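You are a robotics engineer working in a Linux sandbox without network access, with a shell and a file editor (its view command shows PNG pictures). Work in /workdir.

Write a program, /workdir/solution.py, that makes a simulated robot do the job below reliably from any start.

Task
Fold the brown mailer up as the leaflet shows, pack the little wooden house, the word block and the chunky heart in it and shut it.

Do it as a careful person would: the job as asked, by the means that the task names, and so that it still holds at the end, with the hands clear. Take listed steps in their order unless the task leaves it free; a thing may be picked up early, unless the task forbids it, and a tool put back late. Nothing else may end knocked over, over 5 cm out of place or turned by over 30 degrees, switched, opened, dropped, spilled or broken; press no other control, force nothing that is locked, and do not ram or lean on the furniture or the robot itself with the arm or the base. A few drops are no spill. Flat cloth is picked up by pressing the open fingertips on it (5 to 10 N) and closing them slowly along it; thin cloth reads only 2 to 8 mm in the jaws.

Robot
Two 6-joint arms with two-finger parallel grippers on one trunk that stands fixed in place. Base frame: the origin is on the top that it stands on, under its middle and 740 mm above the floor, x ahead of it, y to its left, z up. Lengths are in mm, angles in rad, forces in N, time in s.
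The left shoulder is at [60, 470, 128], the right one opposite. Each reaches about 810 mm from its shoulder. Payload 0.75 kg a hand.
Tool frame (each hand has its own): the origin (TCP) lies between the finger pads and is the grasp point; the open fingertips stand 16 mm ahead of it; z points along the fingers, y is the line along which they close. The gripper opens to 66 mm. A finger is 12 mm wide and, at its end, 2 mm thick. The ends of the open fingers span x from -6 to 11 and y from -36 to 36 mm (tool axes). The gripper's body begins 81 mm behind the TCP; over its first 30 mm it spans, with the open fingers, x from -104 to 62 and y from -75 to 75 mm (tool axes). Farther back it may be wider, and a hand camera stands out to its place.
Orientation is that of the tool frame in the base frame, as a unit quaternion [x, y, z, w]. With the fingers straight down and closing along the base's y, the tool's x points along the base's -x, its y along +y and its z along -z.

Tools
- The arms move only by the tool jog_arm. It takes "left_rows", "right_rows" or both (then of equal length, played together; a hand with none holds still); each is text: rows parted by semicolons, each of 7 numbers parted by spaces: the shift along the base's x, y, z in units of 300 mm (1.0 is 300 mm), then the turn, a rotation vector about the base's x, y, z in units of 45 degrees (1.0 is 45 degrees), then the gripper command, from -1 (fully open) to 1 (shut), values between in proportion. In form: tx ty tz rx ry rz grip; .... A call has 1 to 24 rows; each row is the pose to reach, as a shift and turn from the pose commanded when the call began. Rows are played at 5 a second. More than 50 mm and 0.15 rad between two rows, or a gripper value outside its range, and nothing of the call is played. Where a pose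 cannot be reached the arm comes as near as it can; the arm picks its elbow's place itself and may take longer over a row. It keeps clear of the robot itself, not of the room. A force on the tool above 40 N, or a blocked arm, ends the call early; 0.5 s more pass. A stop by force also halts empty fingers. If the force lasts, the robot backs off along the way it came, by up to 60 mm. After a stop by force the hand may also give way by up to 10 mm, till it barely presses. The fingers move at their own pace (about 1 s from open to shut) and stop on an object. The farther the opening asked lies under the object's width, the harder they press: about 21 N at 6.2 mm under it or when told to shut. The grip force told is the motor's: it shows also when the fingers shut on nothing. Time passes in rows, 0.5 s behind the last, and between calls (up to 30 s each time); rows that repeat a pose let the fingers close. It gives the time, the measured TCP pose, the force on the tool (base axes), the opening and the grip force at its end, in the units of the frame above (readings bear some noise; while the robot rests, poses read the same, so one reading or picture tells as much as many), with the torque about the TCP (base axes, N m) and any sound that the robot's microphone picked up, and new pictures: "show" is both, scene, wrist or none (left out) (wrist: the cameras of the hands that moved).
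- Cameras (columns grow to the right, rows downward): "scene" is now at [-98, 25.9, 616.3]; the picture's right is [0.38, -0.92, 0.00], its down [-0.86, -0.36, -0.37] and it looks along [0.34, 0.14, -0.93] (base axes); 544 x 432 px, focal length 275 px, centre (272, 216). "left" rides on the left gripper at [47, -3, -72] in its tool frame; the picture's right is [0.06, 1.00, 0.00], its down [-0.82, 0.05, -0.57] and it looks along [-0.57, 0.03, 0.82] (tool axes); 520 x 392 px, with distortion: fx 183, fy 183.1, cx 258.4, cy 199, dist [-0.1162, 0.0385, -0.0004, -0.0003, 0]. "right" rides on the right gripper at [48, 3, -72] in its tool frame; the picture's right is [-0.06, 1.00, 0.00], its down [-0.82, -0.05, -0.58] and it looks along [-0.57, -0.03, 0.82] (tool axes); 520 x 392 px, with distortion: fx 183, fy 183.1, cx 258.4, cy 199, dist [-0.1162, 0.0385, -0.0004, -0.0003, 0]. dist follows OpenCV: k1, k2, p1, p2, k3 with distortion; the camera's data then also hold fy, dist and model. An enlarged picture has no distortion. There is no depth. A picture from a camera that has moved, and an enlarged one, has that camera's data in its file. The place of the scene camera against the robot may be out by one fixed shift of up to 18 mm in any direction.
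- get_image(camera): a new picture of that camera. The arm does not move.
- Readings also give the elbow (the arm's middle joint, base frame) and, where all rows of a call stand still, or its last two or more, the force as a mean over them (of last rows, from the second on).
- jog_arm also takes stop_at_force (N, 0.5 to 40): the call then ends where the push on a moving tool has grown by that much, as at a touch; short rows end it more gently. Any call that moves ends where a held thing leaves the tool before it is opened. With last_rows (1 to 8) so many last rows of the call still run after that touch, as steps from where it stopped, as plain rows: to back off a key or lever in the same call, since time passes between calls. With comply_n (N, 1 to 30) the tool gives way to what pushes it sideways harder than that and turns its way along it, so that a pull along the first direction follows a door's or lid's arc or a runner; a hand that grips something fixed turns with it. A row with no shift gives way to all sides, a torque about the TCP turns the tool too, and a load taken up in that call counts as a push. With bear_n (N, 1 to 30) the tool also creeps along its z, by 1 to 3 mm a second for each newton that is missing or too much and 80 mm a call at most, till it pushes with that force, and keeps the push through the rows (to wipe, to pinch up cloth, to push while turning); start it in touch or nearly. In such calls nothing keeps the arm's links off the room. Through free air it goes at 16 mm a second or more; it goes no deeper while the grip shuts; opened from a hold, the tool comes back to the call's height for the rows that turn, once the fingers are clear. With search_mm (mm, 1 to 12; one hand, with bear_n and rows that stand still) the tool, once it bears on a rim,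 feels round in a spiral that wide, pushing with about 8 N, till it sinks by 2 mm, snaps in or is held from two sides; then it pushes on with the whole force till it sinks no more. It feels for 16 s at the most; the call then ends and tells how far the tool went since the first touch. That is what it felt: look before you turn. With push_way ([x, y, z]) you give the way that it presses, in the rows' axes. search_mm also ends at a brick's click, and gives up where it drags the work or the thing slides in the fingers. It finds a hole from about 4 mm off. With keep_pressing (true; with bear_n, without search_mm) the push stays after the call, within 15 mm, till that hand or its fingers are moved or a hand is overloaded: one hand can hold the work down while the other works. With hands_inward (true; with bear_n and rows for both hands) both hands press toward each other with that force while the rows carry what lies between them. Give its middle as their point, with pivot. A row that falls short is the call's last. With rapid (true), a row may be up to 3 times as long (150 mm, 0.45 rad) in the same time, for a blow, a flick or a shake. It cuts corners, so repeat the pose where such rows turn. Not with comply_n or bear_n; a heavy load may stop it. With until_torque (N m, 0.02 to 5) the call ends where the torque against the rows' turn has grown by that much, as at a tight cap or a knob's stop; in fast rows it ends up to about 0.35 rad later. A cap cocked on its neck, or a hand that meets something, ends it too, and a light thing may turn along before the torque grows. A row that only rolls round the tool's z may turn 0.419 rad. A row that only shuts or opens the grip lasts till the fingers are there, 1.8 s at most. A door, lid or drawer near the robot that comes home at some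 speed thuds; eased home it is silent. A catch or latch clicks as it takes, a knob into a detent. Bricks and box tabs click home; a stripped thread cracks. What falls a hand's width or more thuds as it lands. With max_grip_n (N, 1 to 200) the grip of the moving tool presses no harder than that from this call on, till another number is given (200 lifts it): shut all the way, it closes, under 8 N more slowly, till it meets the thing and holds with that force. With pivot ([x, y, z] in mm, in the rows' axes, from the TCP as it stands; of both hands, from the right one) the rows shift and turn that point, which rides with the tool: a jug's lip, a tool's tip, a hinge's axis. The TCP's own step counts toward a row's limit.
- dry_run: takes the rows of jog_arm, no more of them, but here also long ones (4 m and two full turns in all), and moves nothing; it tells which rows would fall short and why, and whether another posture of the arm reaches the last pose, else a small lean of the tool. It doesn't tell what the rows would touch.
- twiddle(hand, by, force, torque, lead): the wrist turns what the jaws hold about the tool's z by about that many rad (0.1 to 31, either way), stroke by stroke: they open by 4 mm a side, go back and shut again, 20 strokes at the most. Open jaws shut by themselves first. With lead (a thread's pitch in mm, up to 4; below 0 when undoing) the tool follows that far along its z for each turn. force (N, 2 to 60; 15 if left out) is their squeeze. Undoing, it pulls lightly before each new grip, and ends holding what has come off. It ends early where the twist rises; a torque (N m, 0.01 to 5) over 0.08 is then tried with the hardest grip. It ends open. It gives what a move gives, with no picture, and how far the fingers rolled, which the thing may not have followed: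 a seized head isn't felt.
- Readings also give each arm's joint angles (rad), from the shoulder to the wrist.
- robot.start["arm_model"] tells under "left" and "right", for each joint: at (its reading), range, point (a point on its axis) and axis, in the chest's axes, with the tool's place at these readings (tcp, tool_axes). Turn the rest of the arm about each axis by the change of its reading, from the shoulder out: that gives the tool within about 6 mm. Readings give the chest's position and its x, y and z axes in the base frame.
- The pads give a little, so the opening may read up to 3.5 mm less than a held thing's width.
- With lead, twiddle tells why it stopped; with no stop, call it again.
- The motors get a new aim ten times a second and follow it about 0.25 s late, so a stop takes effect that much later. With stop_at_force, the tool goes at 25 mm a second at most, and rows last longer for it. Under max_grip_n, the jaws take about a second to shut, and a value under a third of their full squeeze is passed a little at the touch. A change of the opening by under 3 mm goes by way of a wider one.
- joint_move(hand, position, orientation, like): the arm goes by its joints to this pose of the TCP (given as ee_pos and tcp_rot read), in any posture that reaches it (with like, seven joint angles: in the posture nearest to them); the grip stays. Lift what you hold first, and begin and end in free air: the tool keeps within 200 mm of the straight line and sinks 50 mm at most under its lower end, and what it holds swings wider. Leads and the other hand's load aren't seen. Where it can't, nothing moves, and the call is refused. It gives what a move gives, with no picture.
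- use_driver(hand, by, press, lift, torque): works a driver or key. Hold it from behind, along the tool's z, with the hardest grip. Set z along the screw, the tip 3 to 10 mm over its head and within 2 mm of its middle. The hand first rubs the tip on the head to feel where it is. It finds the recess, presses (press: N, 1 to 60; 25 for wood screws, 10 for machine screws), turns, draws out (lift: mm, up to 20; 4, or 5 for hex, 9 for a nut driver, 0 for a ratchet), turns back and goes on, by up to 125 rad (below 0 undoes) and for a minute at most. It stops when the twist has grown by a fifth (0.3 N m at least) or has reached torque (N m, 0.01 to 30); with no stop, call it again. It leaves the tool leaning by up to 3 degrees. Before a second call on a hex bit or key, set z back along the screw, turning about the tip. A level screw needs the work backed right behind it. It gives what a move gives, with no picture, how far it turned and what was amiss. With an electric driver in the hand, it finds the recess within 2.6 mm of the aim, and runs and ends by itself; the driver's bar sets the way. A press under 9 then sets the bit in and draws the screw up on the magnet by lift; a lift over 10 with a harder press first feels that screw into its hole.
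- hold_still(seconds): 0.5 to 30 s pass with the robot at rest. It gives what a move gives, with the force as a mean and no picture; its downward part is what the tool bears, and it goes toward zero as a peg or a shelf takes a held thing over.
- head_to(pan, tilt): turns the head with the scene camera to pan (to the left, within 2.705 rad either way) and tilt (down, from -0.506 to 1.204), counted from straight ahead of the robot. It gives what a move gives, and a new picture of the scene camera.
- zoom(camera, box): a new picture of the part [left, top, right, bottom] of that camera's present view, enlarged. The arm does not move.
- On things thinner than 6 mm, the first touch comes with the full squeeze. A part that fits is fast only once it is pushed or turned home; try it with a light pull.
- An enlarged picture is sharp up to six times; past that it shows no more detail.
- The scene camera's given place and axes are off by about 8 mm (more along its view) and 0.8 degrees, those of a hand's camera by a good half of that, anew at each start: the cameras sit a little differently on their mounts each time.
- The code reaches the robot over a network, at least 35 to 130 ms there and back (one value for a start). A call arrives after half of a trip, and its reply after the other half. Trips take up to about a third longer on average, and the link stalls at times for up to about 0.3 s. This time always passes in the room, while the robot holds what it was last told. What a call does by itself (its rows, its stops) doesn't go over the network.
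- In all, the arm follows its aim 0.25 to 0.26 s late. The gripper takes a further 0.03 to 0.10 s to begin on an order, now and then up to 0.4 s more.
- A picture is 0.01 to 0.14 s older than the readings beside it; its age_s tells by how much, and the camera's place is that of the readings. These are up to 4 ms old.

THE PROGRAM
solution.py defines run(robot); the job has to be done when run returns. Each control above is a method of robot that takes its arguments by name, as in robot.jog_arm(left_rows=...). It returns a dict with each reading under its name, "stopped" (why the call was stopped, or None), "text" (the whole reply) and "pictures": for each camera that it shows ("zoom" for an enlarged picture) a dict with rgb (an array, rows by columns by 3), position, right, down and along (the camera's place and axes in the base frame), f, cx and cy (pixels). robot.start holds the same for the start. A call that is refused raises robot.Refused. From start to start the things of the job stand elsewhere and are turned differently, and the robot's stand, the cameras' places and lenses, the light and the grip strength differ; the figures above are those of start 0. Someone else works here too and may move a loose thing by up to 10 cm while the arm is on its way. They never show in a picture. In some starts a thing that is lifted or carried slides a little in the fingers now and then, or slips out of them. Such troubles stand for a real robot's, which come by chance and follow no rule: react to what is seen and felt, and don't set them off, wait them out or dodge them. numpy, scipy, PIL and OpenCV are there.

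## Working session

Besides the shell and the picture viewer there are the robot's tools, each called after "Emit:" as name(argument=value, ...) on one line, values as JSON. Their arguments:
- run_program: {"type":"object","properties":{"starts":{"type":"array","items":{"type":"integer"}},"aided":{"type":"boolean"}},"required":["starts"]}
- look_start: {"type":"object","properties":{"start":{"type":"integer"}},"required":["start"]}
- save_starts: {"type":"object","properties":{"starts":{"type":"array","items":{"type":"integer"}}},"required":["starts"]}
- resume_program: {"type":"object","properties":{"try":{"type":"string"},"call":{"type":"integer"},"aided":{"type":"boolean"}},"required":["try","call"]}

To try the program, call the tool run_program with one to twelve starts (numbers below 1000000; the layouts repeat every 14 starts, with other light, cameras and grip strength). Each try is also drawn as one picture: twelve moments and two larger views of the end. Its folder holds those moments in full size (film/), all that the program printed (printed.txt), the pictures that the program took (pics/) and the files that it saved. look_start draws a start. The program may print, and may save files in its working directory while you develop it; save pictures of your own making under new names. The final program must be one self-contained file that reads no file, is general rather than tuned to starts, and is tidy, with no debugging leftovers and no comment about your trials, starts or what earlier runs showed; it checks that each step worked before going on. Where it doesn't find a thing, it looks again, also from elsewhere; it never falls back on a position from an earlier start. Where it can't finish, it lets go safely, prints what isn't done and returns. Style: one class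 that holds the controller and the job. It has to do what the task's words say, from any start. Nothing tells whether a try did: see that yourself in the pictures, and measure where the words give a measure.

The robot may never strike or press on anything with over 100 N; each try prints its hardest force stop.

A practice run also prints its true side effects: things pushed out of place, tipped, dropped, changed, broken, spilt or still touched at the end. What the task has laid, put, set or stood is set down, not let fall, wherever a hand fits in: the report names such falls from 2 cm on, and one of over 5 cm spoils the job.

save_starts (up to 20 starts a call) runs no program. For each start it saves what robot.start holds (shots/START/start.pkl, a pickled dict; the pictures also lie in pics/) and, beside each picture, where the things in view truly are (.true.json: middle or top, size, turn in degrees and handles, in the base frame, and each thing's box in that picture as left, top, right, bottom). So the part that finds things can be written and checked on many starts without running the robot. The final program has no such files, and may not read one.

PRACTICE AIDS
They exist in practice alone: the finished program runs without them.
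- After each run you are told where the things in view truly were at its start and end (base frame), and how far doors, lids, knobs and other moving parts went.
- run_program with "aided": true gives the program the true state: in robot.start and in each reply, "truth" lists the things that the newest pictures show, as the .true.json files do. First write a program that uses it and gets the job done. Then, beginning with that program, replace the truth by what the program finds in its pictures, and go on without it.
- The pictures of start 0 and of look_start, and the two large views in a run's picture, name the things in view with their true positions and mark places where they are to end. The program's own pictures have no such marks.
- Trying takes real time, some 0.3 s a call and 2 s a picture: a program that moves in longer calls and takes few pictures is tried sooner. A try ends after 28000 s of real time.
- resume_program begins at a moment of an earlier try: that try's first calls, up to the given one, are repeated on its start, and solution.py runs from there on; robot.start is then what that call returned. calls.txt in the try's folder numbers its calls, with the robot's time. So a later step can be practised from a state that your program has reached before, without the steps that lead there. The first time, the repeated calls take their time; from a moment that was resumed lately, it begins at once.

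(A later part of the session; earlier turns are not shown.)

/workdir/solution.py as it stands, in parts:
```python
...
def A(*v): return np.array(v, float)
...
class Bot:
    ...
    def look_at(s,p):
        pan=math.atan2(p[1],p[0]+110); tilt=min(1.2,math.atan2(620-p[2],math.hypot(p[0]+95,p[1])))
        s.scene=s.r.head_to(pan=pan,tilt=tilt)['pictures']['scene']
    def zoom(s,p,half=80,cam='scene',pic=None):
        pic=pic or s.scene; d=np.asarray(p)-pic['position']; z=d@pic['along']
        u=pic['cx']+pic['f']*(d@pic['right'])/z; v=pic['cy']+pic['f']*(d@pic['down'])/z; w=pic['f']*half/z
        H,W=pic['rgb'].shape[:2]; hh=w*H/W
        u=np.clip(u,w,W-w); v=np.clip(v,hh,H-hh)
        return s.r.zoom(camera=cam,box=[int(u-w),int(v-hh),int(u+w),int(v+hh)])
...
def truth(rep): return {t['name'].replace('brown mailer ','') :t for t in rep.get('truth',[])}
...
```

```bash
mkdir -p /workdir/src && cd /workdir/src && cat > p0.py <<'E'
"""Folds the brown mailer, packs the three things in it and shuts it.

Lengths are in mm. Poses are 4 x 4 matrices. A hand's pose has the tool's axes and lies midway
between the ends of the fingers. The mailer's frame lies under the middle of its floor, with
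y towards the lid. Its panels are described on the flat blank, and their angles are in degrees.
"""
import itertools
import math

import cv2
import numpy as np
from scipy.ndimage import gaussian_filter, map_coordinates
from scipy.optimize import least_squares

HANDS = {'left': 1, 'right': -1}
JOINTS = [0, 1, 3, 4, 5, 6]
JOINT_PLAY = np.array([3, 13, 8.5, 4, 5.5, 4.5]) / 1000
JOINT_STIFFNESS = np.array([60, 265, 227, 25, 37, 10]) * 1000.0
FINGER_END = 16
JAW = 66
CARD = 3
UP = np.array([0.0, 0.0, 1.0])
SIDES = (1, -1)
FRONT, BACK = -1, 1


def vec(*values):
    return np.array(values, float)


def unit(v):
    v = np.asarray(v, float)
    return v / np.linalg.norm(v, axis=-1, keepdims=True)


def rigid(point=(0, 0, 0), rotvec=(0, 0, 0)):
    pose = np.eye(4)
    pose[:3, :3] = cv2.Rodrigues(np.asarray(rotvec, float))[0]
    pose[:3, 3] = point
    return pose


def turn(axis, angle, point=(0, 0, 0)):
    pose = rigid(rotvec=np.asarray(axis) * angle)
    pose[:3, 3] = point - pose[:3, :3] @ point
    return pose


def apply(pose, points):
    return np.asarray(points, float) @ pose[:3, :3].T + pose[:3, 3]


def between(start, end):
    """The shift and the rotation vector that lead from one pose to another."""
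    rotation = end[:3, :3] @ start[:3, :3].T
    angle = math.acos(np.clip((np.trace(rotation) - 1) / 2, -1, 1))
    skew = (rotation - rotation.T)[[2, 0, 1], [1, 2, 0]] / 2
    rotvec = skew / np.sinc(angle / np.pi) if angle < 3 else cv2.Rodrigues(rotation)[0].ravel()
    return np.r_[end[:3, 3] - start[:3, 3], rotvec]


def shifted(pose, shift, rotvec=(0, 0, 0)):
    result = rigid(rotvec=rotvec) @ pose
    result[:3, 3] = pose[:3, 3] + shift
    return result


def tool(point, along, closing):
    """The pose of a hand whose fingers point along one direction and close along another."""
    z = unit(along)
    y = unit(closing - z * (z @ closing))
    return np.vstack([np.column_stack([np.cross(y, z), y, z, point]), [0, 0, 0, 1]])


def project(camera, points):
    local = (points - camera['position']) @ np.array([camera[k] for k in ('right', 'down', 'along')]).T
    x, y = np.moveaxis(local[..., :2] / np.maximum(local[..., 2:], 1), -1, 0)
    k1, k2, p1, p2, k3 = camera.get('dist', np.zeros(5))
    r2 = np.minimum(x * x + y * y, 9)
    k = 1 + r2 * (k1 + r2 * (k2 + r2 * k3))
    return np.stack([camera['cx'] + camera['f'] * (x * k + 2 * p1 * x * y + p2 * (r2 + 2 * x * x)),
                     camera['cy'] + camera.get('fy', camera['f']) * (y * k + p1 * (r2 + 2 * y * y) + 2 * p2 * x * y)], -1)


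def carried(camera, motion):
    """The camera after a rigid motion."""
    axes = {k: motion[:3, :3] @ camera[k] for k in ('right', 'down', 'along')}
    return {**camera, **axes, 'position': apply(motion, camera['position'])}


def blank_panels():
    """Each panel's parent, a point on its crease, the way out from the crease and its outline."""
    def mirrored(half):
        return half + [(-x, y) for x, y in half[::-1]]

    def band(x0, y0, x1, y1):
        return [(x0, -y0), (x1, -y1), (x1, y1), (x0, y0)]

    wall = [(87.4, 52.5), (87.4, 109.7)]
    notch = [(10.8, 109.7), (9.4, 104.2), (5.4, 100.2), (1, 98.8)]
    ear = [(87.4, 55.7), (131.5, 55.7), (135.4, 59.6), (135.4, 91.8), (111, 106), (87.4, 107.5)]
    wing = [(79.5, 112.5), (87, 113.5), (103, 122), (114, 135), (126.7, 156), (126.7, 187.5), (79.5, 204)]
    panels = {
        'floor': (None, (0, 0), (0, 0), band(-90.7, 52.5, 90.7, 52.5)),
        ('wall', FRONT): ('floor', (0, -52.5), (0, -1), [(x, -y) for x, y in mirrored(wall + notch)]),
        ('wall', BACK): ('floor', (0, 52.5), (0, 1), mirrored(wall)),
        'lid': (('wall', BACK), (0, 109.7), (0, 1), mirrored([(79.5, 109.7), (79.5, 210.8)])),
        'tuck': ('lid', (0, 210.8), (0, 1),
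                 mirrored([(74.3, 210.8), (74.3, 238), (71, 250), (62.5, 258.3), (51, 261.4)]))}
    for s in SIDES:
        for name, parent, x, outline in (
                (('outer', s), 'floor', 90.7, band(90.7, 54.2, 147.8, 54.2)),
                (('top', s), ('outer', s), 147.8, band(147.8, 49.8, 154.4, 49.8)),
                (('inner', s), ('top', s), 154.4, band(154.4, 49.4, 208.8, 47)),
                (('ear', s, FRONT), ('wall', FRONT), 87.4, [(x, -y) for x, y in ear]),
                (('ear', s, BACK), ('wall', BACK), 87.4, ear),
                (('wing', s), 'lid', 79.5, wing)):
            panels[name] = (parent, (s * x, 0), (s, 0), [(s * x, y) for x, y in outline])
    result = {}
    for name, (parent, crease, out, outline) in panels.items():
        outline = np.array(outline, float)
        if cv2.contourArea(outline.astype(np.float32), True) < 0:
            outline = outline[::-1]
        result[name] = {'parent': parent, 'crease': vec(*crease, CARD / 2), 'out': vec(*out, 0),
                        'axis': np.cross(vec(*out, 0), UP), 'outline': outline}
    return result


PANELS = blank_panels()


def contains(outline, points):
    """Which of the points lie in a polygon."""
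    a, b = outline, np.roll(outline, -1, 0)
    x, y = points[:, :1], points[:, 1:2]
    crosses = (a[:, 1] > y) != (b[:, 1] > y)
    return (crosses & (x < a[:, 0] + (y - a[:, 1]) * (b[:, 0] - a[:, 0]) / (b[:, 1] - a[:, 1] + 1e-9))).sum(1) % 2 == 1


def blank_edges(step=4):
    """Points along the cut edges of the flat blank: panel, point, outward normal, is it a crease."""
    slots = [np.array([(81.5, 16.5), (81.5, 38.6), (86.2, 38.6), (86.2, 16.5)])[::sx * sy] * (sx, sy)
             for sx in SIDES for sy in SIDES]
    rings = [(name, panel['outline']) for name, panel in PANELS.items()] + [('floor', slot) for slot in slots]
    names, points, normals = [], [], []
    for name, ring in rings:
        for a, b in zip(ring, np.roll(ring, -1, 0)):
            length = np.linalg.norm(b - a)
            count = int(length / step) if length > 6 else 0
            for t in (np.arange(count) + 0.5) / max(count, 1):
                names.append(list(PANELS).index(name))
                points.append([*(a + (b - a) * t), CARD])
                normals.append([(b - a)[1] / length, (a - b)[0] / length, 0])
    names, points, normals = np.array(names), np.array(points), np.array(normals)
    beyond = (points + 0.3 * normals)[:, :2]
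    joined = np.any([contains(p['outline'], beyond) & (names != i) for i, p in enumerate(PANELS.values())], 0)
    return names, points, normals, joined


EDGE_PANEL, EDGE_POINT, EDGE_NORMAL, EDGE_JOINED = blank_edges()


class Failed(Exception):
    """A step of the job could not be done."""


E
cat > p1.py <<'E'
class MailerJob:
    """The controller of the two arms, what they know of the mailer, and the job."""

    def __init__(self, robot):
        self.robot = robot
        self.reply = robot.start
        self.model = {h: self.read_model(robot.start['arm_model'][h]) for h in HANDS}
        self.offset = {h: np.zeros(6) for h in HANDS}
        self.mount = {h: np.zeros(6) for h in (*HANDS, 'scene')}
        self.bias = {h: np.zeros(6) for h in HANDS}
        self.slack = {h: np.zeros(6) for h in HANDS}
        self.aim = {h: self.joints(h) for h in HANDS}
        self.wanted = dict(self.aim)
        self.opening = {h: JAW for h in HANDS}
        self.view = robot.start['pictures']['scene']
        self.place = np.eye(4)
        self.angles = {name: 0.0 for name in PANELS}

    # Kinematics

    def read_model(self, model):
        chest = vec(*self.reply['chest position'])
        end = tool(chest + model['tcp'], model['tool_axes'][2], vec(*model['tool_axes'][1]))
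        return {'at': np.array(model['at'])[JOINTS], 'range': np.array(model['range'])[JOINTS],
                'point': np.array(model['point'])[JOINTS] + chest, 'axis': unit(np.array(model['axis'])[JOINTS]),
                'end': end @ rigid((0, 0, FINGER_END))}

    def forward(self, hand, q):
        """The hand's pose, the Jacobian and the joints' places."""
        model, pose, axes, points = self.model[hand], np.eye(4), [], []
        for axis, point, angle in zip(model['axis'], model['point'], q - model['at']):
            axes.append(pose[:3, :3] @ axis)
            points.append(apply(pose, point))
            pose = pose @ turn(axis, angle, point)
        pose, axes, points = pose @ model['end'], np.array(axes), np.array(points)
        return pose, np.vstack([np.cross(axes, pose[:3, 3] - points).T, axes.T]), points

    def inverse(self, hand, pose, q):
        weight = vec(1, 1, 1, 200, 200, 200)
        for _ in range(60):
            now, jacobian, _ = self.forward(hand, q)
            error, jacobian = between(now, pose) * weight, jacobian * weight[:, None]
            if np.linalg.norm(error) < 0.05:
                break
            step = np.linalg.solve(jacobian.T @ jacobian + 25 * np.eye(6), jacobian.T @ error)
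            q = q + step * min(1, 0.3 / np.abs(step).max())
        return q

    def posture(self, hand, pose):
        """The joint angles for a pose, with the elbow up and the wrist bent downwards."""
        wrist = apply(pose, (0, 0, -216)) - self.model[hand]['point'][1]
        q = self.inverse(hand, pose, vec(-math.atan2(wrist[1], wrist[0]), 0, 1.6, 0, 1, 0))
        if q[4] < 0:
            q = self.inverse(hand, pose, q * vec(1, 1, 1, 1, -1, 1) + vec(0, 0, 0, np.pi, 0, np.pi))
        return (q + np.pi) % (2 * np.pi) - np.pi

    def strain(self, hand, poses):
        """How awkward a path is: near the joints' ends, with a straight wrist or a raised-back elbow."""
        q, worst = self.posture(hand, poses[0]), 0
        limits = self.model[hand]['range']
        for pose in poses:
            q = self.inverse(hand, pose, q)
            now, _, points = self.forward(hand, q)
            margin = np.minimum(q - limits[:, 0], limits[:, 1] - q).min()
            worst = max(worst, 0.1 / max(margin, 1e-3), 0.15 / max(q[4], 1e-3), abs(q[5]) / 30,
                        np.abs(between(now, pose)[:3]).max(), (abs(points[2, 1]) - 490) / 30)
        return worst

    # Readings

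    def read_pose(self, hand):
        x, y, z, w = self.reply[hand + '_tcp_rot']
        size = math.hypot(x, y, z)
        rotvec = vec(x, y, z) / max(size, 1e-9) * 2 * math.atan2(size, w)
        return rigid(self.reply[hand + '_ee_pos'], rotvec) @ rigid((0, 0, FINGER_END))

    def joints(self, hand):
        return self.inverse(hand, self.read_pose(hand), np.array(self.reply[hand + '_joint angles'])[JOINTS])

    def pose(self, hand):
        """Where the hand truly is."""
        return self.forward(hand, self.joints(hand) + self.offset[hand])[0]

    def goal(self, hand):
        """Where the hand was last sent."""
        return self.forward(hand, self.wanted[hand] + self.offset[hand])[0]

    def force(self, hand):
        return vec(*self.reply[hand + '_ft_force'])

    def width(self, hand):
        return self.reply[hand + '_width']

    # Motion

    def move(self, paths, opening=None, step=15, free=True, push=None):
        """Leads one or both hands through lists of poses. Tells whether they went all the way.

        The joints' play is taken up in advance. A push is a force that the hand is to exert.
        """
        paths = {h: path if isinstance(path, list) else [path] for h, path in paths.items()}
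        poses = {h: [self.goal(h)] for h in paths}
        for targets in zip(*paths.values()):
            moves = [between(poses[h][-1], target) for h, target in zip(paths, targets)]
            count = max(1, *(math.ceil(max(np.linalg.norm(m[:3]) / step, np.linalg.norm(m[3:]) / 0.07)) for m in moves))
            for h, m in zip(paths, moves):
                start = poses[h][-1]
                poses[h] += [shifted(start, m[:3] * i / count, m[3:] * i / count) for i in range(1, count + 1)]
        aims = {h: self.lead(h, poses[h][1:], free, (push or {}).get(h)) for h in paths}
        self.opening.update(opening or {})
        for first in range(0, len(next(iter(aims.values()))), 24):
            if not self.play({h: rows[first:first + 24] for h, rows in aims.items()}):
                return False
        for h in paths if free else ():
            self.bias[h] = self.aim[h] - self.joints(h) - JOINT_PLAY * self.slack[h]
        return True

    def lead(self, hand, poses, free, push):
        """The joint commands that bring the hand to these poses."""
        aims, before = [], self.joints(hand) if free else self.wanted[hand]
        for pose in poses:
            q = self.inverse(hand, pose, self.wanted[hand] + self.offset[hand]) - self.offset[hand]
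            self.slack[hand] = np.clip(self.slack[hand] + (q - before) / 0.002, -1, 1)
            before = self.wanted[hand] = q
            load = 0 if push is None else self.forward(hand, q)[1][:3].T @ push / JOINT_STIFFNESS
            aims.append(q + self.bias[hand] + JOINT_PLAY * self.slack[hand] + load)
        return aims

    def play(self, aims):
        rows = {}
        for hand, path in aims.items():
            start, *ends = (self.forward(hand, q)[0] @ rigid((0, 0, -FINGER_END)) for q in [self.aim[hand], *path])
            scale, grip = np.repeat([300, np.pi / 4], 3), 1 - 2 * self.opening[hand] / JAW
            rows[hand + '_rows'] = ';'.join(' '.join(f'{v:.5f}' for v in (*between(start, end) / scale, grip)) for end in ends)
            self.aim[hand] = path[-1]
        self.reply = self.robot.jog_arm(**rows)
        if not self.reply['stopped'] and 'out of reach' not in self.reply['text']:
            return True
        for hand in HANDS if self.reply['stopped'] else aims:
            self.aim[hand] = self.wanted[hand] = self.joints(hand)
            self.slack[hand] = np.zeros(6)
        return False

    def settle(self, *hands, within=0.8):
        """Corrects free hands until they are where they were sent."""
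        for _ in range(5):
            off = [h for h in hands if np.linalg.norm(between(self.pose(h), self.goal(h))[:3]) > within]
            if not off:
                return True
            self.move({h: self.goal(h) for h in off})
        return False

    def swing_to(self, hand, pose):
        """Takes a hand through free air by its joints."""
        q = self.posture(hand, pose) - self.offset[hand]
        target = self.forward(hand, q)[0] @ rigid((0, 0, -FINGER_END))
        rotvec = between(np.eye(4), target)[3:]
        angle = np.linalg.norm(rotvec)
        self.reply = self.robot.joint_move(
            hand=hand, position=target[:3, 3].tolist(), like=np.insert(q, 2, 0).tolist(),
            orientation=[*(rotvec / angle * math.sin(angle / 2)).tolist(), math.cos(angle / 2)])
        self.slack[hand] = np.clip((q - self.wanted[hand]) / 0.002, -1, 1)
        self.aim[hand] = self.wanted[hand] = q
        if self.reply['stopped']:
            for h in HANDS:
                self.aim[h] = self.wanted[h] = self.joints(h)
            return False
        self.bias[hand] = q - self.joints(hand) - JOINT_PLAY * self.slack[hand]
        return True

    def grip(self, hand, opening):
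        self.opening[hand] = opening
        self.play({hand: [self.aim[hand]] * 2})

    def park(self, hand):
        side = HANDS[hand]
        return self.swing_to(hand, tool(vec(270, side * 370, 200), vec(0, 0, -1), vec(0.45 * side, 1, 0)))

E
cat > p2.py <<'E'
    # The mailer's shape

    def frames(self, angles=None, place=None):
        """The poses that carry each panel from the flat blank to where it is."""
        angles = {**self.angles, **(angles or {})}
        frames = {None: self.place if place is None else place}
        for name, panel in PANELS.items():
            frames[name] = frames[panel['parent']] @ turn(panel['axis'], math.radians(angles[name]), panel['crease'])
        del frames[None]
        return frames

    def at(self, *point):
        return apply(self.place, point)

    def way(self, *direction):
        return self.place[:3, :3] @ direction

    # Pictures

    def corrected(self, shot, mount=None, offset=None):
        """A picture's camera, freed of the errors of its mount and of the joints."""
        name, picture, q = shot
        mount = self.mount[name] if mount is None else mount
        if name == 'scene':
            head = np.vstack([np.column_stack([q[k] for k in ('right', 'down', 'along', 'position')]), [0, 0, 0, 1]])
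            return carried(picture, head @ rigid(mount[:3], mount[3:]) @ np.linalg.inv(head))
        read = self.forward(name, q)[0]
        true = self.forward(name, q + (self.offset[name] if offset is None else offset))[0]
        lens = rigid((47, 0, -88))
        return carried(picture, true @ lens @ rigid(mount[:3], mount[3:]) @ np.linalg.inv(read @ lens))

    def hand_shot(self, hand):
        return hand, self.robot.get_image(camera=hand)['pictures'][hand], self.joints(hand)

    def face(self, point):
        pan = math.atan2(point[1], point[0] + 110)
        tilt = min(1.2, math.atan2(620 - point[2], math.hypot(point[0] + 95, point[1])))
        self.reply = self.robot.head_to(pan=pan, tilt=tilt)
        self.view = self.reply['pictures']['scene']
        return 'scene', self.view, self.view

    def scene_shot(self, point, reach):
        """An enlarged picture of what lies within reach of a point."""
        camera = self.corrected(('scene', self.view, self.view))
        size = vec(*self.view['rgb'].shape[1::-1])
        half = size / size[1] * min(size[1] / 2, camera['f'] * reach / ((point - camera['position']) @ camera['along']))
        middle = np.clip(project(camera, point), half, size - half)
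        box = np.r_[middle - half, middle + half].round().astype(int).tolist()
        return 'scene', self.robot.zoom(camera='scene', box=box)['pictures']['zoom'], self.view

    @staticmethod
    def from_above(camera, middle, reach, grain, height=0):
        """The picture laid on a level plane: rows run along x, columns along y."""
        steps = np.arange(-reach, reach + 1e-6, grain)
        x, y = np.meshgrid(middle[0] + steps, middle[1] + steps, indexing='ij')
        points = np.stack([x, y, np.full_like(x, height)], -1)
        uv = project(camera, points).astype(np.float32) - 0.5
        return cv2.remap(camera['rgb'], uv[..., 0], uv[..., 1], cv2.INTER_LINEAR).astype(np.float32), points

    def find_blank(self, camera):
        """Searches the table for the brown shape of the flat blank. Tells how well it matches."""
        grain, reach = 4, 280
        rgb, points = self.from_above(camera, (150, 0), 600, grain)
        lit = rgb.sum(2) > 120
        warmth = np.log((rgb[..., 0] + 5) / (rgb[..., 2] + 5))
        table = np.percentile(warmth[lit & (np.abs(points[..., 0] - 120) < 150)], 40)
        brown = (np.clip((warmth - table - 0.12) / 0.15, 0, 1) * lit).astype(np.float32)
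        best = (-1, None)
        for yaw in np.radians(np.arange(0, 360, 3)):
            shape = np.zeros((2 * reach // grain + 1,) * 2, np.uint8)
            for panel in PANELS.values():
                corners = (panel['outline'] @ rigid(rotvec=UP * yaw)[:2, :2].T + reach) / grain
                cv2.fillPoly(shape, [corners[:, ::-1].round().astype(np.int32)], 1)
            inner, outer = (change(shape, np.ones((13, 13), np.uint8)).astype(np.float32) for change in (cv2.erode, cv2.dilate))
            pattern = (shape - 0.7 * inner) / (shape - 0.7 * inner).sum() - (outer - shape) / (outer - shape).sum()
            _, score, _, (column, row) = cv2.minMaxLoc(cv2.matchTemplate(brown, pattern, cv2.TM_CCORR))
            if score > best[0]:
                best = (score, rigid(points[row + reach // grain, column + reach // grain], UP * yaw))
        self.place = best[1]
        return best[0]

    # Calibration on the flat blank

    def match_blank(self, camera):
        """Finds the flat blank's rim in a picture: points on the blank, their pixels and the rim's normals there."""
        flat, outward = EDGE_POINT[~EDGE_JOINED], EDGE_NORMAL[~EDGE_JOINED]
        points, outward = apply(self.place, flat), outward @ self.place[:3, :3].T
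        rgb = camera['rgb'].astype(float)
        warmth, size = rgb[..., 0] - rgb[..., 2], vec(*rgb.shape[1::-1])
        box = np.ones((7, 7), np.uint8)
        dark = cv2.dilate(cv2.morphologyEx((rgb.sum(2) < 170).astype(np.uint8), cv2.MORPH_OPEN, box), box)

        def nudged(x):
            return carried(camera, rigid(x[:3]) @ turn(x[3:], 1 / 200, camera['position']))

        x = np.zeros(6)
        for span in (24, 24, 16, 10, 6, 4, 3, 3):
            now = nudged(x)
            uv = project(now, points)
            normal = unit((project(now, points + np.cross(UP, outward)) - uv)[:, ::-1] * (1, -1) + 1e-9)
            normal *= np.sign(((project(now, points + outward) - uv) * normal).sum(1))[:, None]
            steps = np.arange(-span, span + 0.1, 0.5)
            lines = np.moveaxis(uv[:, None] + normal[:, None] * steps[:, None] - 0.5, -1, 0)[::-1]
            values = map_coordinates(gaussian_filter(warmth, max(0.5, span / 14)), lines, order=1, mode='nearest')
            fall = (values[:, :-2] - values[:, 2:]) * (1 - map_coordinates(dark, lines[..., 1:-1], order=0, mode='nearest'))
            where, height = peak(fall, steps[1:-1], span)
            seen = ((unit(points - now['position']) @ now['along'] > 0.45) & (height > (2.5 if span > 8 else 5))
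                    & (np.abs(uv - size / 2) < size / 2 - 5).all(1))
            if seen.sum() < 40:
                return None
            pixels, normal = (uv + normal * where[:, None])[seen], normal[seen]
            fit = least_squares(lambda x: np.r_[((project(nudged(x), points[seen]) - pixels) * normal).sum(1), x * 0.02],
                                x, loss='cauchy', f_scale=max(0.4, span / 7))
            x = fit.x
        good = np.abs(fit.fun[:-6]) < 0.8
        return (flat[seen][good], pixels[good], normal[good]) if good.sum() > 60 and good.mean() > 0.6 else None

    def adjust(self, matches):
        """Fits the blank's place, the cameras' mounts and the joints' offsets to the matched rims."""
        spread = np.r_[50, 50, 0.2, np.tile(np.repeat([6, 0.012], 3), 3), np.full(12, 0.025)]
        place = self.place

        def unpack(x):
            x = x * spread
            return (shifted(place, (x[0], x[1], 0), UP * x[2]), dict(zip(self.mount, x[3:21].reshape(3, 6))),
                    dict(zip(HANDS, x[21:].reshape(2, 6))))

        def errors(x):
            blank, mount, offset = unpack(x)
            return np.concatenate([
                ((project(self.corrected(shot, mount[shot[0]], offset.get(shot[0])), apply(blank, flat)) - pixels) * normal).sum(1)
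                * min(1, 500 / shot[1]['f']) for shot, (flat, pixels, normal) in matches] + [x * 2])

        fit = least_squares(errors, np.zeros(len(spread)), loss='soft_l1')
        self.place, self.mount, self.offset = unpack(fit.x)
        return np.array([np.sqrt(np.mean(part ** 2)) for part in np.split(fit.fun, np.cumsum([len(m[0]) for _, m in matches]))[:-1]])

    def calibration_poses(self, hand):
        side = HANDS[hand]
        middle = vec(np.clip(self.place[0, 3], 190, 250), np.clip(self.place[1, 3], -60, 60), 0)
        for point, along, housing in (((20, 110, 110), (0, -0.1), (0, -1)), ((60, 30, 80), (-0.6, 0), (-1, -0.3)),
                                      ((90, 70, 70), (0, 0), (-1, 0)), ((0, -20, 90), (-0.3, 0.3), (1, -0.2)),
                                      ((-10, 130, 70), (0.4, -0.5), (1, -0.5)), ((0, 170, 70), (-0.3, -0.4), (-0.2, -1)),
                                      ((40, -40, 80), (0, -0.5), (-1, 0)), ((10, 40, 150), (0.1, 0.2), (0.3, -1))):
            flip = vec(1, side, 1)
            along = vec(*along, -1) * flip
            yield tool(middle + point * flip, along, np.cross(vec(*housing, 0) * flip, along))

    def calibrate(self):
        for hand in sorted(HANDS, key=lambda h: abs(self.pose(h)[1, 3])):
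            self.park(hand)
        if self.find_blank(self.corrected(self.face(vec(150, 0, 0)))) < 0.3:
            raise Failed('the flat mailer was not found')
        self.face(self.at(0, 0, 0))
        shots = [self.scene_shot(self.at(0, 50, 0), 250)]
        for hand in HANDS:
            for pose in self.calibration_poses(hand):
                if self.strain(hand, [pose]) < 1 and self.swing_to(hand, pose):
                    shots.append(self.hand_shot(hand))
            self.park(hand)
        matches = [(shot, self.match_blank(self.corrected(shot))) for shot in shots]
        self.note([(s[0][0], m and len(m[0])) for s, m in matches])
        matches = [m for m in matches if m[1]]
        self.note(self.adjust(matches))

E
cat >> p0.py <<'E'
E
python3 - <<'E'
s=open('/workdir/src/p0.py').read()
s=s.replace('''def blank_panels():''','''def peak(profiles, steps, span):
    """Where each profile has its highest peak, near ones preferred, and how high that is."""
    best = np.clip((profiles * np.exp(-0.5 * (steps / span) ** 2)).argmax(1), 1, len(steps) - 2)
    before, height, after = (profiles[np.arange(len(best)), best + k] for k in (-1, 0, 1))
    fraction = np.clip(0.5 * (before - after) / (before - 2 * height + after - 1e-9), -1, 1)
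    return steps[best] + (steps[1] - steps[0]) * fraction, height


def blank_panels():''')
open('/workdir/src/p0.py','w').write(s)
E
cat > p3.py <<'E'
    def note(self, *a):
        print(*a)
E
cat > dev.py <<'E'

import pickle, os
np.set_printoptions(precision=1, suppress=True, linewidth=220)
NAMES={'front wall':('wall',-1),'back wall':('wall',1),'lid':'lid','tuck flap':'tuck'}
for _n,_s in (('left',-1),('right',1)):
    NAMES.update({f'{_n} outer wall':('outer',_s),f'{_n} wall top':('top',_s),f'{_n} inner wall':('inner',_s),f'{_n} front ear':('ear',_s,-1),f'{_n} back ear':('ear',_s,1),f'{_n} lid wing':('wing',_s)})
def short(n):
    if isinstance(n,str): return n
    if n[0]=='wall': return 'FW' if n[1]<0 else 'BW'
    return n[0][0]+('+' if n[1]>0 else '-')+('' if len(n)<3 else 'f' if n[2]<0 else 'b')
class Proxy:
    def __init__(s,r): s._r=r; s.n=0; s.start=r.start; s.Refused=r.Refused; s.truth={}; s.fresh=[]; s.take(r.start)
    def take(s,rep):
        if rep.get('truth'):
            s.fresh=[t['name'].replace('brown mailer ','') for t in rep['truth']]
            s.truth.update(zip(s.fresh,rep['truth']))
    def __getattr__(s,k):
        def f(**kw):
            s.n+=1
            try: rep=getattr(s._r,k)(**kw)
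            except s.Refused as e: print('REFUSED',s.n,k,str(e)[:300]); raise
            if rep.get('pictures'): s.take(rep)
            for l in rep['text'].split('\n'):
                if not l.startswith(('stops so far','stopped in','clock','left_','right_','chest','head pan','left joints allow','right joints allow')) and k in('jog_arm','joint_move','hold_still'): print('   >>',s.n,l[:260])
            if rep.get('stopped'): print('   STOP',s.n,str(rep['stopped'])[:160])
            return rep
        return f
class Dev(MailerJob):
    gauge=np.eye(4)
    def __init__(s,robot): super().__init__(Proxy(robot)); s.log=[]
    def save(s,tag):
        pickle.dump(({k:v for k,v in s.__dict__.items() if k not in('robot','log')},s.robot.n,s.robot.truth),open(f'{tag}.pkl','wb')); print('== saved',tag,'call',s.robot.n,'t',s.reply['clock'])
    def load(s,path):
        d,s.robot.n,s.robot.truth=pickle.load(open(f'/workdir/runs/{path}.pkl','rb')); s.__dict__.update(d)
    def true_place(s):
        T=s.robot.truth; t=T['brown mailer']; yaw=np.radians(t['yaw']); P=rigid((*t['centre'][:2],0),UP*yaw)
        L={'front wall':(0,-52.5),'back wall':(0,52.5),'left outer wall':(-90.7,0),'right outer wall':(90.7,0)}
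        ks=[k for k in L if k in s.robot.fresh]
        if len(ks)>1:
            a=np.array([L[k] for k in ks]+[(0,0)]); b=np.array([T[k]['pivot'][:2] for k in ks]+[t['centre'][:2]])
            r=least_squares(lambda x:np.r_[(a@rigid(rotvec=UP*x[2])[:2,:2].T+x[:2]-b).ravel(),(x[2]-yaw)*57],[*t['centre'][:2],yaw]).x
            P=rigid((r[0],r[1],0),UP*r[2])
        return P
    def true_angles(s): return {NAMES[k]:t['now'] for k,t in s.robot.truth.items() if k in NAMES}
    def set_gauge(s): s.gauge=s.place@np.linalg.inv(s.true_place()); e=between(s.true_place(),s.place); print('gauge',e[:3],np.degrees(e[5]))
    def peek(s,tag='',point=(0,20,50),reach=170,adopt=True,hands=()):
        shots=[s.hand_shot(h) for h in hands]+[s.scene_shot(s.at(*point),reach)]
        P=s.gauge@s.true_place(); e=between(s.place,P); A=s.true_angles(); t=s.robot.truth['brown mailer']
        print(f"#{s.robot.n} {tag}: moved",s.place[:3,:3].T@e[:3],f"{np.degrees(e[5]):.1f} z{t['centre'][2]:.0f} tilt{t['tilt']}",' '.join(f'{short(k)}={v:.0f}' for k,v in sorted(A.items(),key=lambda kv:short(kv[0])) if abs(v)>1.5))
        s.log.append((tag,[s.corrected(x) for x in shots],P,A,{h:(s.pose(h),s.width(h)) for h in HANDS},list(s.robot.fresh)))
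        if adopt: s.place=P; s.angles.update(A)
    def show(s,*hands):
        for h in hands:
            I=np.linalg.inv(s.place); e=between(s.goal(h),s.pose(h))
            print(f'    {h[0]} tip',apply(I,s.pose(h)[:3,3]),'err',I[:3,:3]@e[:3],'F',I[:3,:3]@s.force(h),'w',s.width(h),'q',np.degrees(s.joints(h)).round().astype(int))
def run(robot):
    j=Dev(robot)
    try: experiment(j)
    finally:
        if j.log: pickle.dump(j.log,open('log.pkl','wb'))
E
cat > /workdir/mk.sh <<'E'
#!/bin/bash
cd /workdir; cat src/p0.py src/p1.py src/p2.py src/p3.py src/dev.py src/x.py > solution.py; python3 -c "import solution"
E
chmod +x /workdir/mk.sh
cat > x.py <<'E'
def experiment(j):
    j.calibrate(); j.peek('cal',adopt=False); j.set_gauge()
    print({k:np.r_[v[:3],np.degrees(v[3:])] for k,v in j.mount.items()},{k:np.degrees(v) for k,v in j.offset.items()})
    j.save('cal')
    for h in HANDS:
        s=HANDS[h]; j.grip(h,0)
        for pt,al,cl in (((0,0),(0,-.5*s),(1,0)),((0,-90),(-.5,0),(1,0)),((40,0),(0,0),(0,1))):
            p=j.at(*pt,CARD); c=[tool(p,vec(*al,-1),vec(*cl,0)*k) for k in (1,-1)]; P=min(c,key=lambda P:j.strain(h,[P]))
            j.swing_to(h,shifted(P,UP*60)); j.move({h:shifted(P,UP*6)}); j.show(h); j.settle(h); j.show(h)
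            out=[]
            for d in (3,0,-3,-6,-9,-12,-16):
                j.move({h:shifted(P,UP*d)},free=False); out.append((d,round(j.pose(h)[2,3]-CARD,1),j.force(h)[2]))
                if j.force(h)[2]>22: break
            J=j.forward(h,j.joints(h))[1][:3]; print('   ',*[f'{a}:{b}/{c}' for a,b,c in out],'pred k',1/(J@np.diag(1/JOINT_STIFFNESS)@J.T)[2,2])
            j.move({h:shifted(P,UP*60)})
        j.park(h)
E
/workdir/mk.sh; cd /workdir; python3 - <<'E'
import pickle,time,json
from solution import *
class R: pass
for i in range(14):
    r=R(); r.start=pickle.load(open(f'shots/{i}/start.pkl','rb')); j=MailerJob(r); t=time.time()
    sc=j.find_blank(j.view); tr=[t for t in json.load(open(f'shots/{i}/pics/000_scene.true.json'))['things'] if t['name']=='brown mailer'][0]
    print(i,round(sc,2),j.place[:2,3],round(np.degrees(math.atan2(j.place[1,0],j.place[0,0]))),tr['centre'][:2],tr['yaw'],round(time.time()-t,1),[np.array([j.strain(h,[p]) for p in j.calibration_poses(h)]) for h in HANDS] if i in(0,1,10) else '')
E
```

```text
0 0.8 [146. -36.] 81 [147.0, -43.0] 81.0 0.2 [array([  0.1,   0.3,   0.1, 100. ,   0.3,   0.2,   0.2,   0.3]), array([  0.1,   0.2,   0.1,   0.3, 100. ,   0.2,   0.2,   0.2])]
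1 0.82 [ 258. -104.] 87 [250.0, -113.0] 86.0 0.2 [array([  0.1,  19.5,   0.2, 100. ,   0.3,   0.1,   0.2,   1.8]), array([0.1, 0.2, 0.1, 0.3, 0.4, 0.1, 0.2, 0.2])]
2 0.84 [214. -48.] 90 [222.0, -42.0] 91.0 0.2 
3 0.74 [ 190. -128.] 99 [168.0, -125.0] 101.0 0.2 
4 0.81 [214. -48.] 84 [210.0, -47.0] 83.0 0.2 
5 0.87 [190. -16.] 60 [194.0, -11.0] 60.0 0.2 
6 0.69 [222. -28.] 96 [215.0, -33.0] 95.0 0.2 
7 0.83 [ 130. -140.] 78 [132.0, -144.0] 78.0 0.2 
8 0.63 [178. -80.] 69 [158.0, -74.0] 67.0 0.2 
9 0.89 [194. -36.] 123 [185.0, -36.0] 124.0 0.2 
10 0.89 [ 98. 128.] -87 [109.0, 121.0] -86.0 0.2 [array([0.1, 0.2, 0.1, 0.2, 0.8, 0.1, 0.2, 0.2]), array([  0.1,   0.4,   0.2, 100. , 100. ,   0.2,   0.2,   0.4])]
11 0.68 [ 210. -128.] 66 [200.0, -116.0] 66.0 0.2 
12 0.63 [170. -84.] 108 [171.0, -74.0] 107.0 0.2 
13 0.68 [158. -76.] 108 [145.0, -62.0] 108.0 0.2 
```

Emit:
run_program(starts=[1,7], aided=true)

```text
start 1: the program ran to its end; ended at 134 s after 120 calls; force stops 0; side effects: none; picture: runs/015_start1/film.png
truly, at the start (base frame, mm): brown mailer middle [250.0, -113.0, 2.0], turned 86.0 degrees; little wooden house middle [217.0, 333.0, 13.0], turned -3.0 degrees; brown mailer inside top [246.0, -112.0, 3.0], turned 86.0 degrees; word block middle [297.0, 337.0, 13.0], turned -92.0 degrees; chunky heart middle [136.0, 329.0, 13.0], turned -79.0 degrees; order tray middle [217.0, 333.0, 8.0], turned -87.0 degrees; brown mailer left inner wall middle [237.0, -295.0, 2.0], turned to 0.0 degrees (shut 90.0, open 0.0); brown mailer left front ear middle [321.0, -228.0, 2.0], turned to -0.0 degrees (shut 90.0, open 0.0); brown mailer left wall top middle [239.0, -264.0, 2.0], turned to 0.0 degrees (shut 90.0, open 0.0); brown mailer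 left outer wall middle [241.0, -232.0, 2.0], turned to -0.0 degrees (shut 90.0, open 0.0); brown mailer right inner wall middle [262.0, 69.0, 2.0], turned to 0.0 degrees (shut 90.0, open 0.0); brown mailer left back ear middle [162.0, -217.0, 2.0], turned to 0.0 degrees (shut 90.0, open 0.0); brown mailer front wall middle [330.0, -118.0, 2.0], turned to 0.0 degrees (shut 90.0, open 0.0); brown mailer right wall top middle [260.0, 38.0, 2.0], turned to 0.0 degrees (shut 90.0, open 0.0); brown mailer right front ear middle [337.0, -8.0, 2.0], turned to -0.0 degrees (shut 90.0, open 0.0); brown mailer right outer wall middle [258.0, 6.0, 2.0], turned to -0.0 degrees (shut 90.0, open 0.0)
truly, at the end (base frame, mm): brown mailer middle [250.0, -106.0, 2.0], turned 87.0 degrees; little wooden house middle [217.0, 333.0, 13.0], turned -3.0 degrees; brown mailer inside top [246.0, -106.0, 3.0], turned 87.0 degrees; word block middle [297.0, 337.0, 13.0], turned -92.0 degrees; chunky heart middle [136.0, 329.0, 13.0], turned -79.0 degrees; order tray middle [217.0, 333.0, 8.0], turned -87.0 degrees; brown mailer left inner wall middle [240.0, -288.0, 2.0], turned to -0.0 degrees (shut 90.0, open 0.0); brown mailer left wall top middle [242.0, -257.0, 2.0], turned to -0.0 degrees (shut 90.0, open 0.0); brown mailer left outer wall middle [244.0, -225.0, 2.0], turned to 0.0 degrees (shut 90.0, open 0.0); brown mailer left front ear middle [324.0, -220.0, 2.0], turned to 0.0 degrees (shut 90.0, open 0.0); brown mailer left back ear middle [165.0, -212.0, 2.0], turned to 0.0 degrees (shut 90.0, open 0.0); brown mailer left lid wing middle [84.0, -197.0, 2.0], turned to 0.0 degrees (shut 90.0, open 0.0); brown mailer front wall middle [331.0, -110.0, 2.0], turned to 0.1 degrees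 (shut 90.0, open 0.0); brown mailer back wall middle [169.0, -101.0, 2.0], turned to 0.0 degrees (shut 90.0, open 0.0); brown mailer right inner wall middle [260.0, 77.0, 2.0], turned to 0.0 degrees (shut 90.0, open 0.0); brown mailer right wall top middle [258.0, 45.0, 2.0], turned to 0.0 degrees (shut 90.0, open 0.0)
truly, parts that move: brown mailer left inner wall turns from 90 (shut) to 0 (open) degrees: 0 at the start, 0 to 0 on the way, -0 at the end; brown mailer left front ear turns from 90 (shut) to 0 (open) degrees: -0 at the start, -0 to -0 on the way, 0 at the end; brown mailer left wall top turns from 90 (shut) to 0 (open) degrees: 0 at the start, 0 to 0 on the way, -0 at the end; brown mailer left outer wall turns from 90 (shut) to 0 (open) degrees: -0 at the start, -0 to 0.2 on the way, 0 at the end; brown mailer right inner wall turns from 90 (shut) to 0 (open) degrees: 0 at the start, 0 to 0 on the way, 0 at the end; brown mailer left back ear turns from 90 (shut) to 0 (open) degrees: 0 at the start, 0 to 0 on the way, 0 at the end; brown mailer front wall turns from 90 (shut) to 0 (open) degrees: 0 at the start, 0 to 0.1 on the way, 0.1 at the end; brown mailer right wall top turns from 90 (shut) to 0 (open) degrees: 0 at the start, 0 to 0 on the way, 0 at the end
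[('s', 410), ('l', 310), ('l', 254), ('l', 200), ('l', 258), ('l', 262), ('r', 306), ('r', 248), ('r', 274), ('r', 269), ('r', 177), ('r', 300), ('r', 213), ('r', 212)]
[0.2 0.5 0.6 0.5 0.6 0.6 1.4 0.4 0.6 0.6 1.  0.4 0.9 0.4]
#34 cal: moved [-0.8 -2.7  0. ] -0.3 z2 tilt0 
gauge [-2.6  1.   0. ] 0.2711971417195231
{'left': array([-1.9, -2.7, -3. , -0.2,  0.1, -0.1]), 'right': array([-6.7, -5.5,  0.9, -0.2,  0. ,  0.1]), 'scene': array([ 4.7, 15.1, -4.1,  0. ,  0.1, -0.3])} {'left': array([-0.7, -0.2,  0.8,  1.4,  0.7,  0.6]), 'right': array([ 0.3, -0.1, -0.1,  0.4,  0.5,  0.1])}
== saved cal call 34 t 37.0
    l tip [0.1 0.5 8.1] err [ 0.1  0.5 -0.9] F [-1.6 -0.2  1.8] w 0.0 q [ 70  41  70  12  43 -29]
    l tip [1.2 2.1 4.7] err [ 1.2  2.1 -4.3] F [-7.1 -3.1 -2.6] w 0.0 q [ 70  41  71  12  43 -30]
    3:1.5/-0.9 0:1.9/1.2 -3:2.1/2.6 -6:1.8/2.7 -9:1.5/5.5 -12:1.4/7.2 -16:1.4/10.0 pred k 0.42754301396039635
    l tip [ 77.4 -46.9   1.1] err [-1.  -1.   5.6] F [7.5 4.4 4.9] w 0.0 q [ 58  69  17  19 104 149]
    l tip [ 77.3 -46.6   0.8] err [-1.1 -0.6  5.2] F [-8.9 -9.4 22.1] w 0.0 q [ 58  69  17  19 104 149]
    3:-2.3/29.6 pred k 0.585218870716793
    l tip [38.4  0.7 13.9] err [-1.6  0.7  4.9] F [-4.5 -2.2  0.6] w 0.0 q [  71   53   42   -1   83 -110]
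    l tip [38.4 -0.4 12.3] err [-1.6 -0.4  3.3] F [ 8.2  3.7 -0.3] w 0.0 q [  71   54   41   -1   84 -110]
    3:-2.0/10.4 0:-2.1/12.7 -3:-2.1/14.5 -6:-2.1/16.5 -9:-2.3/16.7 -12:-2.3/19.2 -16:-2.3/20.0 pred k 0.5909820805802614
    r tip [0.8 0.4 9.3] err [0.8 0.4 0.3] F [ 0.3 -1.5  2.4] w 0.0 q [ 54  10 125  35  27 -65]
    r tip [-0.4  0.4  9. ] err [-0.4  0.4 -0. ] F [-1.   0.8 -0.4] w 0.0 q [ 54  10 125  34  27 -65]
    3:4.2/6.2 0:4.0/10.0 -3:3.7/13.3 -6:3.9/16.4 -9:3.9/19.7 -12:3.8/22.3 pred k 0.8993545348597376
    r tip [  0.4 -90.9   8.6] err [ 0.4 -0.9 -0.4] F [ 2.1 -0.4  1.8] w 0.0 q [ 43  40  73  18  87 129]
    r tip [ -0.1 -90.4  11.8] err [-0.1 -0.4  2.8] F [-0.1  1.1 -3.1] w 0.0 q [ 43  40  73  17  87 129]
    3:6.8/1.2 0:2.2/0.5 -3:1.0/4.8 -6:0.8/8.6 -9:0.6/11.8 -12:0.5/19.0 -16:0.5/23.5 pred k 0.8229776100516069
    r tip [40.9 -0.2 13.7] err [ 0.9 -0.2  4.7] F [ 0.9 -0.5  2.4] w 0.0 q [64 25 95 -1 60 64]
    r tip [39.2 -0.8 10.1] err [-0.8 -0.8  1.1] F [-3.8  1.5  0. ] w 0.0 q [64 25 95  0 60 64]
    3:4.9/2.0 0:0.4/0.4 -3:-0.3/8.4 -6:-0.3/12.8 -9:-0.3/17.1 -12:-0.4/23.1 pred k 0.9576820400515103

start 7: the program ran to its end; ended at 147 s after 119 calls; force stops 0; side effects: none; picture: runs/015_start7/film.png
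truly, at the start (base frame, mm): brown mailer middle [132.0, -144.0, 2.0], turned 78.0 degrees; little wooden house middle [83.0, 265.0, 13.0], turned -164.0 degrees; brown mailer inside top [128.0, -143.0, 3.0], turned 78.0 degrees; word block middle [8.0, 236.0, 13.0], turned 107.0 degrees; chunky heart middle [158.0, 296.0, 13.0], turned 120.0 degrees; brown mailer right front ear middle [233.0, -52.0, 2.0], turned to -0.0 degrees (shut 90.0, open 0.0); brown mailer right inner wall middle [170.0, 35.0, 2.0], turned to 0.0 degrees (shut 90.0, open 0.0); brown mailer right wall top middle [164.0, 4.0, 2.0], turned to 0.0 degrees (shut 90.0, open 0.0); brown mailer right outer wall middle [157.0, -27.0, 2.0], turned to -0.0 degrees (shut 90.0, open 0.0); brown mailer front wall middle [211.0, -160.0, 2.0], turned to 0.0 degrees (shut 90.0, open 0.0); brown mailer right back ear middle [77.0, -19.0, 2.0], turned to 0.0 degrees (shut 90.0, open 0.0); brown mailer back wall middle [53.0, -127.0, 2.0], turned to -0.0 degrees (shut 90.0, open 0.0); order tray middle [83.0, 265.0, 8.0], turned 112.0 degrees; brown mailer left front ear middle [187.0, -268.0, 2.0], turned to -0.0 degrees (shut 90.0, open 0.0); brown mailer left outer wall middle [108.0, -261.0, 2.0], turned to -0.0 degrees (shut 90.0, open 0.0); brown mailer lid middle [-25.0, -110.0, 2.0], turned to -0.0 degrees (shut 90.0, open 0.0)
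truly, at the end (base frame, mm): brown mailer middle [129.0, -135.0, 2.0], turned 79.0 degrees; little wooden house middle [83.0, 265.0, 13.0], turned -164.0 degrees; brown mailer inside top [125.0, -135.0, 3.0], turned 79.0 degrees; word block middle [8.0, 236.0, 13.0], turned 107.0 degrees; chunky heart middle [158.0, 296.0, 13.0], turned 120.0 degrees; brown mailer left front ear middle [186.0, -259.0, 2.0], turned to 0.0 degrees (shut 90.0, open 0.0); brown mailer left inner wall middle [94.0, -315.0, 2.0], turned to -0.0 degrees (shut 90.0, open 0.0); brown mailer left wall top middle [100.0, -284.0, 2.0], turned to 0.0 degrees (shut 90.0, open 0.0); brown mailer left outer wall middle [106.0, -253.0, 2.0], turned to 0.0 degrees (shut 90.0, open 0.0); order tray middle [83.0, 265.0, 8.0], turned 112.0 degrees; brown mailer front wall middle [208.0, -151.0, 2.0], turned to 0.1 degrees (shut 90.0, open 0.0); brown mailer left back ear middle [30.0, -228.0, 2.0], turned to 0.1 degrees (shut 90.0, open 0.0); brown mailer right front ear middle [228.0, -43.0, 2.0], turned to 0.1 degrees (shut 90.0, open 0.0); brown mailer back wall middle [49.0, -120.0, 2.0], turned to 0.0 degrees (shut 90.0, open 0.0); brown mailer right inner wall middle [164.0, 44.0, 2.0], turned to 0.0 degrees (shut 90.0, open 0.0); brown mailer left lid wing middle [-48.0, -203.0, 2.0], turned to 0.1 degrees (shut 90.0, open 0.0)
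truly, parts that move: brown mailer right front ear turns from 90 (shut) to 0 (open) degrees: -0 at the start, -0 to 0.1 on the way, 0.1 at the end; brown mailer right inner wall turns from 90 (shut) to 0 (open) degrees: 0 at the start, 0 to 0 on the way, 0 at the end; brown mailer right wall top turns from 90 (shut) to 0 (open) degrees: 0 at the start, 0 to 0 on the way, 0 at the end; brown mailer right outer wall turns from 90 (shut) to 0 (open) degrees: -0 at the start, -0 to 0.1 on the way, 0.1 at the end; brown mailer front wall turns from 90 (shut) to 0 (open) degrees: 0 at the start, 0 to 0.1 on the way, 0.1 at the end; brown mailer right back ear turns from 90 (shut) to 0 (open) degrees: 0 at the start, 0 to 0 on the way, 0 at the end; brown mailer back wall turns from 90 (shut) to 0 (open) degrees: -0 at the start, -0 to -0 on the way, 0 at the end; brown mailer left front ear turns from 90 (shut) to 0 (open) degrees: -0 at the start, -0 to -0 on the way, 0 at the end
[('s', 373), ('l', 224), ('l', 230), ('l', 166), ('l', 159), ('l', 232), ('l', 237), ('l', 215), ('r', 189), ('r', 261), ('r', 186), ('r', 216), ('r', 271), ('r', 168), ('r', 141)]
[0.3 0.3 0.3 0.4 0.4 0.4 0.3 0.4 0.5 0.4 0.3 0.5 0.7 0.4 0.5]
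#36 cal: moved [-1.7  2.   0. ] -0.4 z2 tilt0 
gauge [2.3 1.3 0. ] 0.3910314269135729
{'left': array([ 1.9, -7.3, -4.5,  0. , -0.4,  0.2]), 'right': array([-1.1,  1.7,  4.3, -0.2, -0. , -0.1]), 'scene': array([ 4.7,  0.7, 18.1,  0.3,  0.1, -0.1])} {'left': array([-0. ,  0.1, -0.1, -1.3,  1. , -4.6]), 'right': array([ 1.1,  0.1, -0.4, -1.3, -1.7, -0.7])}
== saved cal call 36 t 42.9
    l tip [0.5 0.8 9.8] err [0.5 0.8 0.9] F [-1.3 -1.1  1.8] w 0.2 q [82 41 70  7 41 -7]
    l tip [-0.4  0.2  9.5] err [-0.4  0.2  0.5] F [-4.7 -1.3 -0.6] w 0.2 q [82 41 70  7 41 -7]
    3:3.2/4.5 0:3.3/3.9 -3:3.1/6.7 -6:2.9/8.4 -9:3.0/11.0 -12:3.1/13.3 -16:3.0/17.3 pred k 0.41220486572671566
    l tip [ 67.1 -56.4   2.4] err [-1.9 -1.5  5.5] F [ 2.4 -0.3  8.6] w 0.2 q [ 67  66  23  24  97 163]
    l tip [ 68.6 -55.9   2.2] err [-0.4 -0.9  5.3] F [-3.  -8.5 29.1] w 0.2 q [ 67  65  24  24  97 163]
    3:-0.9/34.8 pred k 0.5302745344222324
    l tip [41.4  1.6 10.3] err [1.4 1.5 1.3] F [-6.8 -2.9  1. ] w 0.2 q [ 82  54  41   1  84 -94]
    l tip [41.   0.7  5.3] err [ 1.   0.7 -3.7] F [ 0.3  0.2 -3.5] w 0.2 q [ 82  55  40   1  84 -94]
    3:-0.2/0.8 0:-0.9/6.8 -3:-0.9/3.5 -6:-1.0/4.2 -9:-0.8/7.8 -12:-1.0/6.5 -16:-1.1/11.3 pred k 0.5860682914646763
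    r tip [ 1.5  1.3 10.5] err [1.5 1.3 1.5] F [ 0.3 -1.   3.4] w 0.0 q [ 71  -2 142  28  19 139]
    r tip [ 0.7 -0.6  9. ] err [ 0.7 -0.6 -0. ] F [ 6.4 -0.8 -1.8] w 0.0 q [ 71  -2 142  31  18 136]
    3:2.9/2.0 0:1.2/10.7 -3:1.0/15.4 -6:1.0/16.5 -9:1.0/20.2 -12:0.8/24.2 pred k 1.15898186554116
    r tip [ -1.5 -91.5   7.7] err [-1.5 -1.5 -1.3] F [ 1.  -0.4  2.2] w 0.0 q [ 49  22 106  22  73 -50]
    r tip [ -0.2 -89.3   9.2] err [-0.2  0.7  0.2] F [-0.6  0.1 -5. ] w 0.0 q [ 49  22 106  22  74 -49]
    3:5.9/1.5 0:2.8/2.8 -3:1.2/3.6 -6:0.9/8.4 -9:0.8/14.0 -12:0.7/20.6 -16:0.5/31.8 pred k 1.1325054926643843
    r tip [41.2  0.5 13.9] err [1.2 0.5 4.9] F [ 1.3 -0.3  1.8] w 0.0 q [ 76  14 112   1  56  78]
    r tip [39.2 -0.4  8.8] err [-0.8 -0.4 -0.2] F [ 2.6  0.6 -0.6] w 0.0 q [ 76  15 112   1  55  78]
    3:3.4/2.4 0:-0.2/3.6 -3:-0.3/12.5 -6:-0.4/19.3 -9:-0.6/24.6 pred k 1.3482814830907113
```

```bash
cd /workdir; cat > src/x.py <<'E'
def experiment(j):
    D=[]; rng=np.random.default_rng(1)
    for h in sorted(HANDS, key=lambda h: abs(j.pose(h)[1, 3])): j.park(h)
    j.swing_to('left',tool(vec(290,-40,90),vec(0,-.3,-1),vec(1,0,0)))
    j.swing_to('right',tool(vec(200,-250,90),vec(0,0,-1),vec(1,.4,0)))
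    q0=dict(j.aim)
    def go(d,n=1):
        j.play({h:[j.aim[h]+(q0[h]+d-j.aim[h])*(i+1)/n for i in range(n)] for h in HANDS}); D.append((n,{h:(j.aim[h]-q0[h],j.joints(h)-q0[h]) for h in HANDS}))
    go(np.zeros(6))
    for k in list(range(1,14))+list(range(12,-14,-1))+list(range(-12,5)): go(np.ones(6)*k*.003)
    j.reply=j.robot.hold_still(seconds=5); go(np.ones(6)*4*.003)
    for i in range(40): go(rng.uniform(-.05,.05,6),[1,3,8,3][i%4])
    pickle.dump(D,open('d.pkl','wb'))
E
./mk.sh
```

```text
(no output)
```

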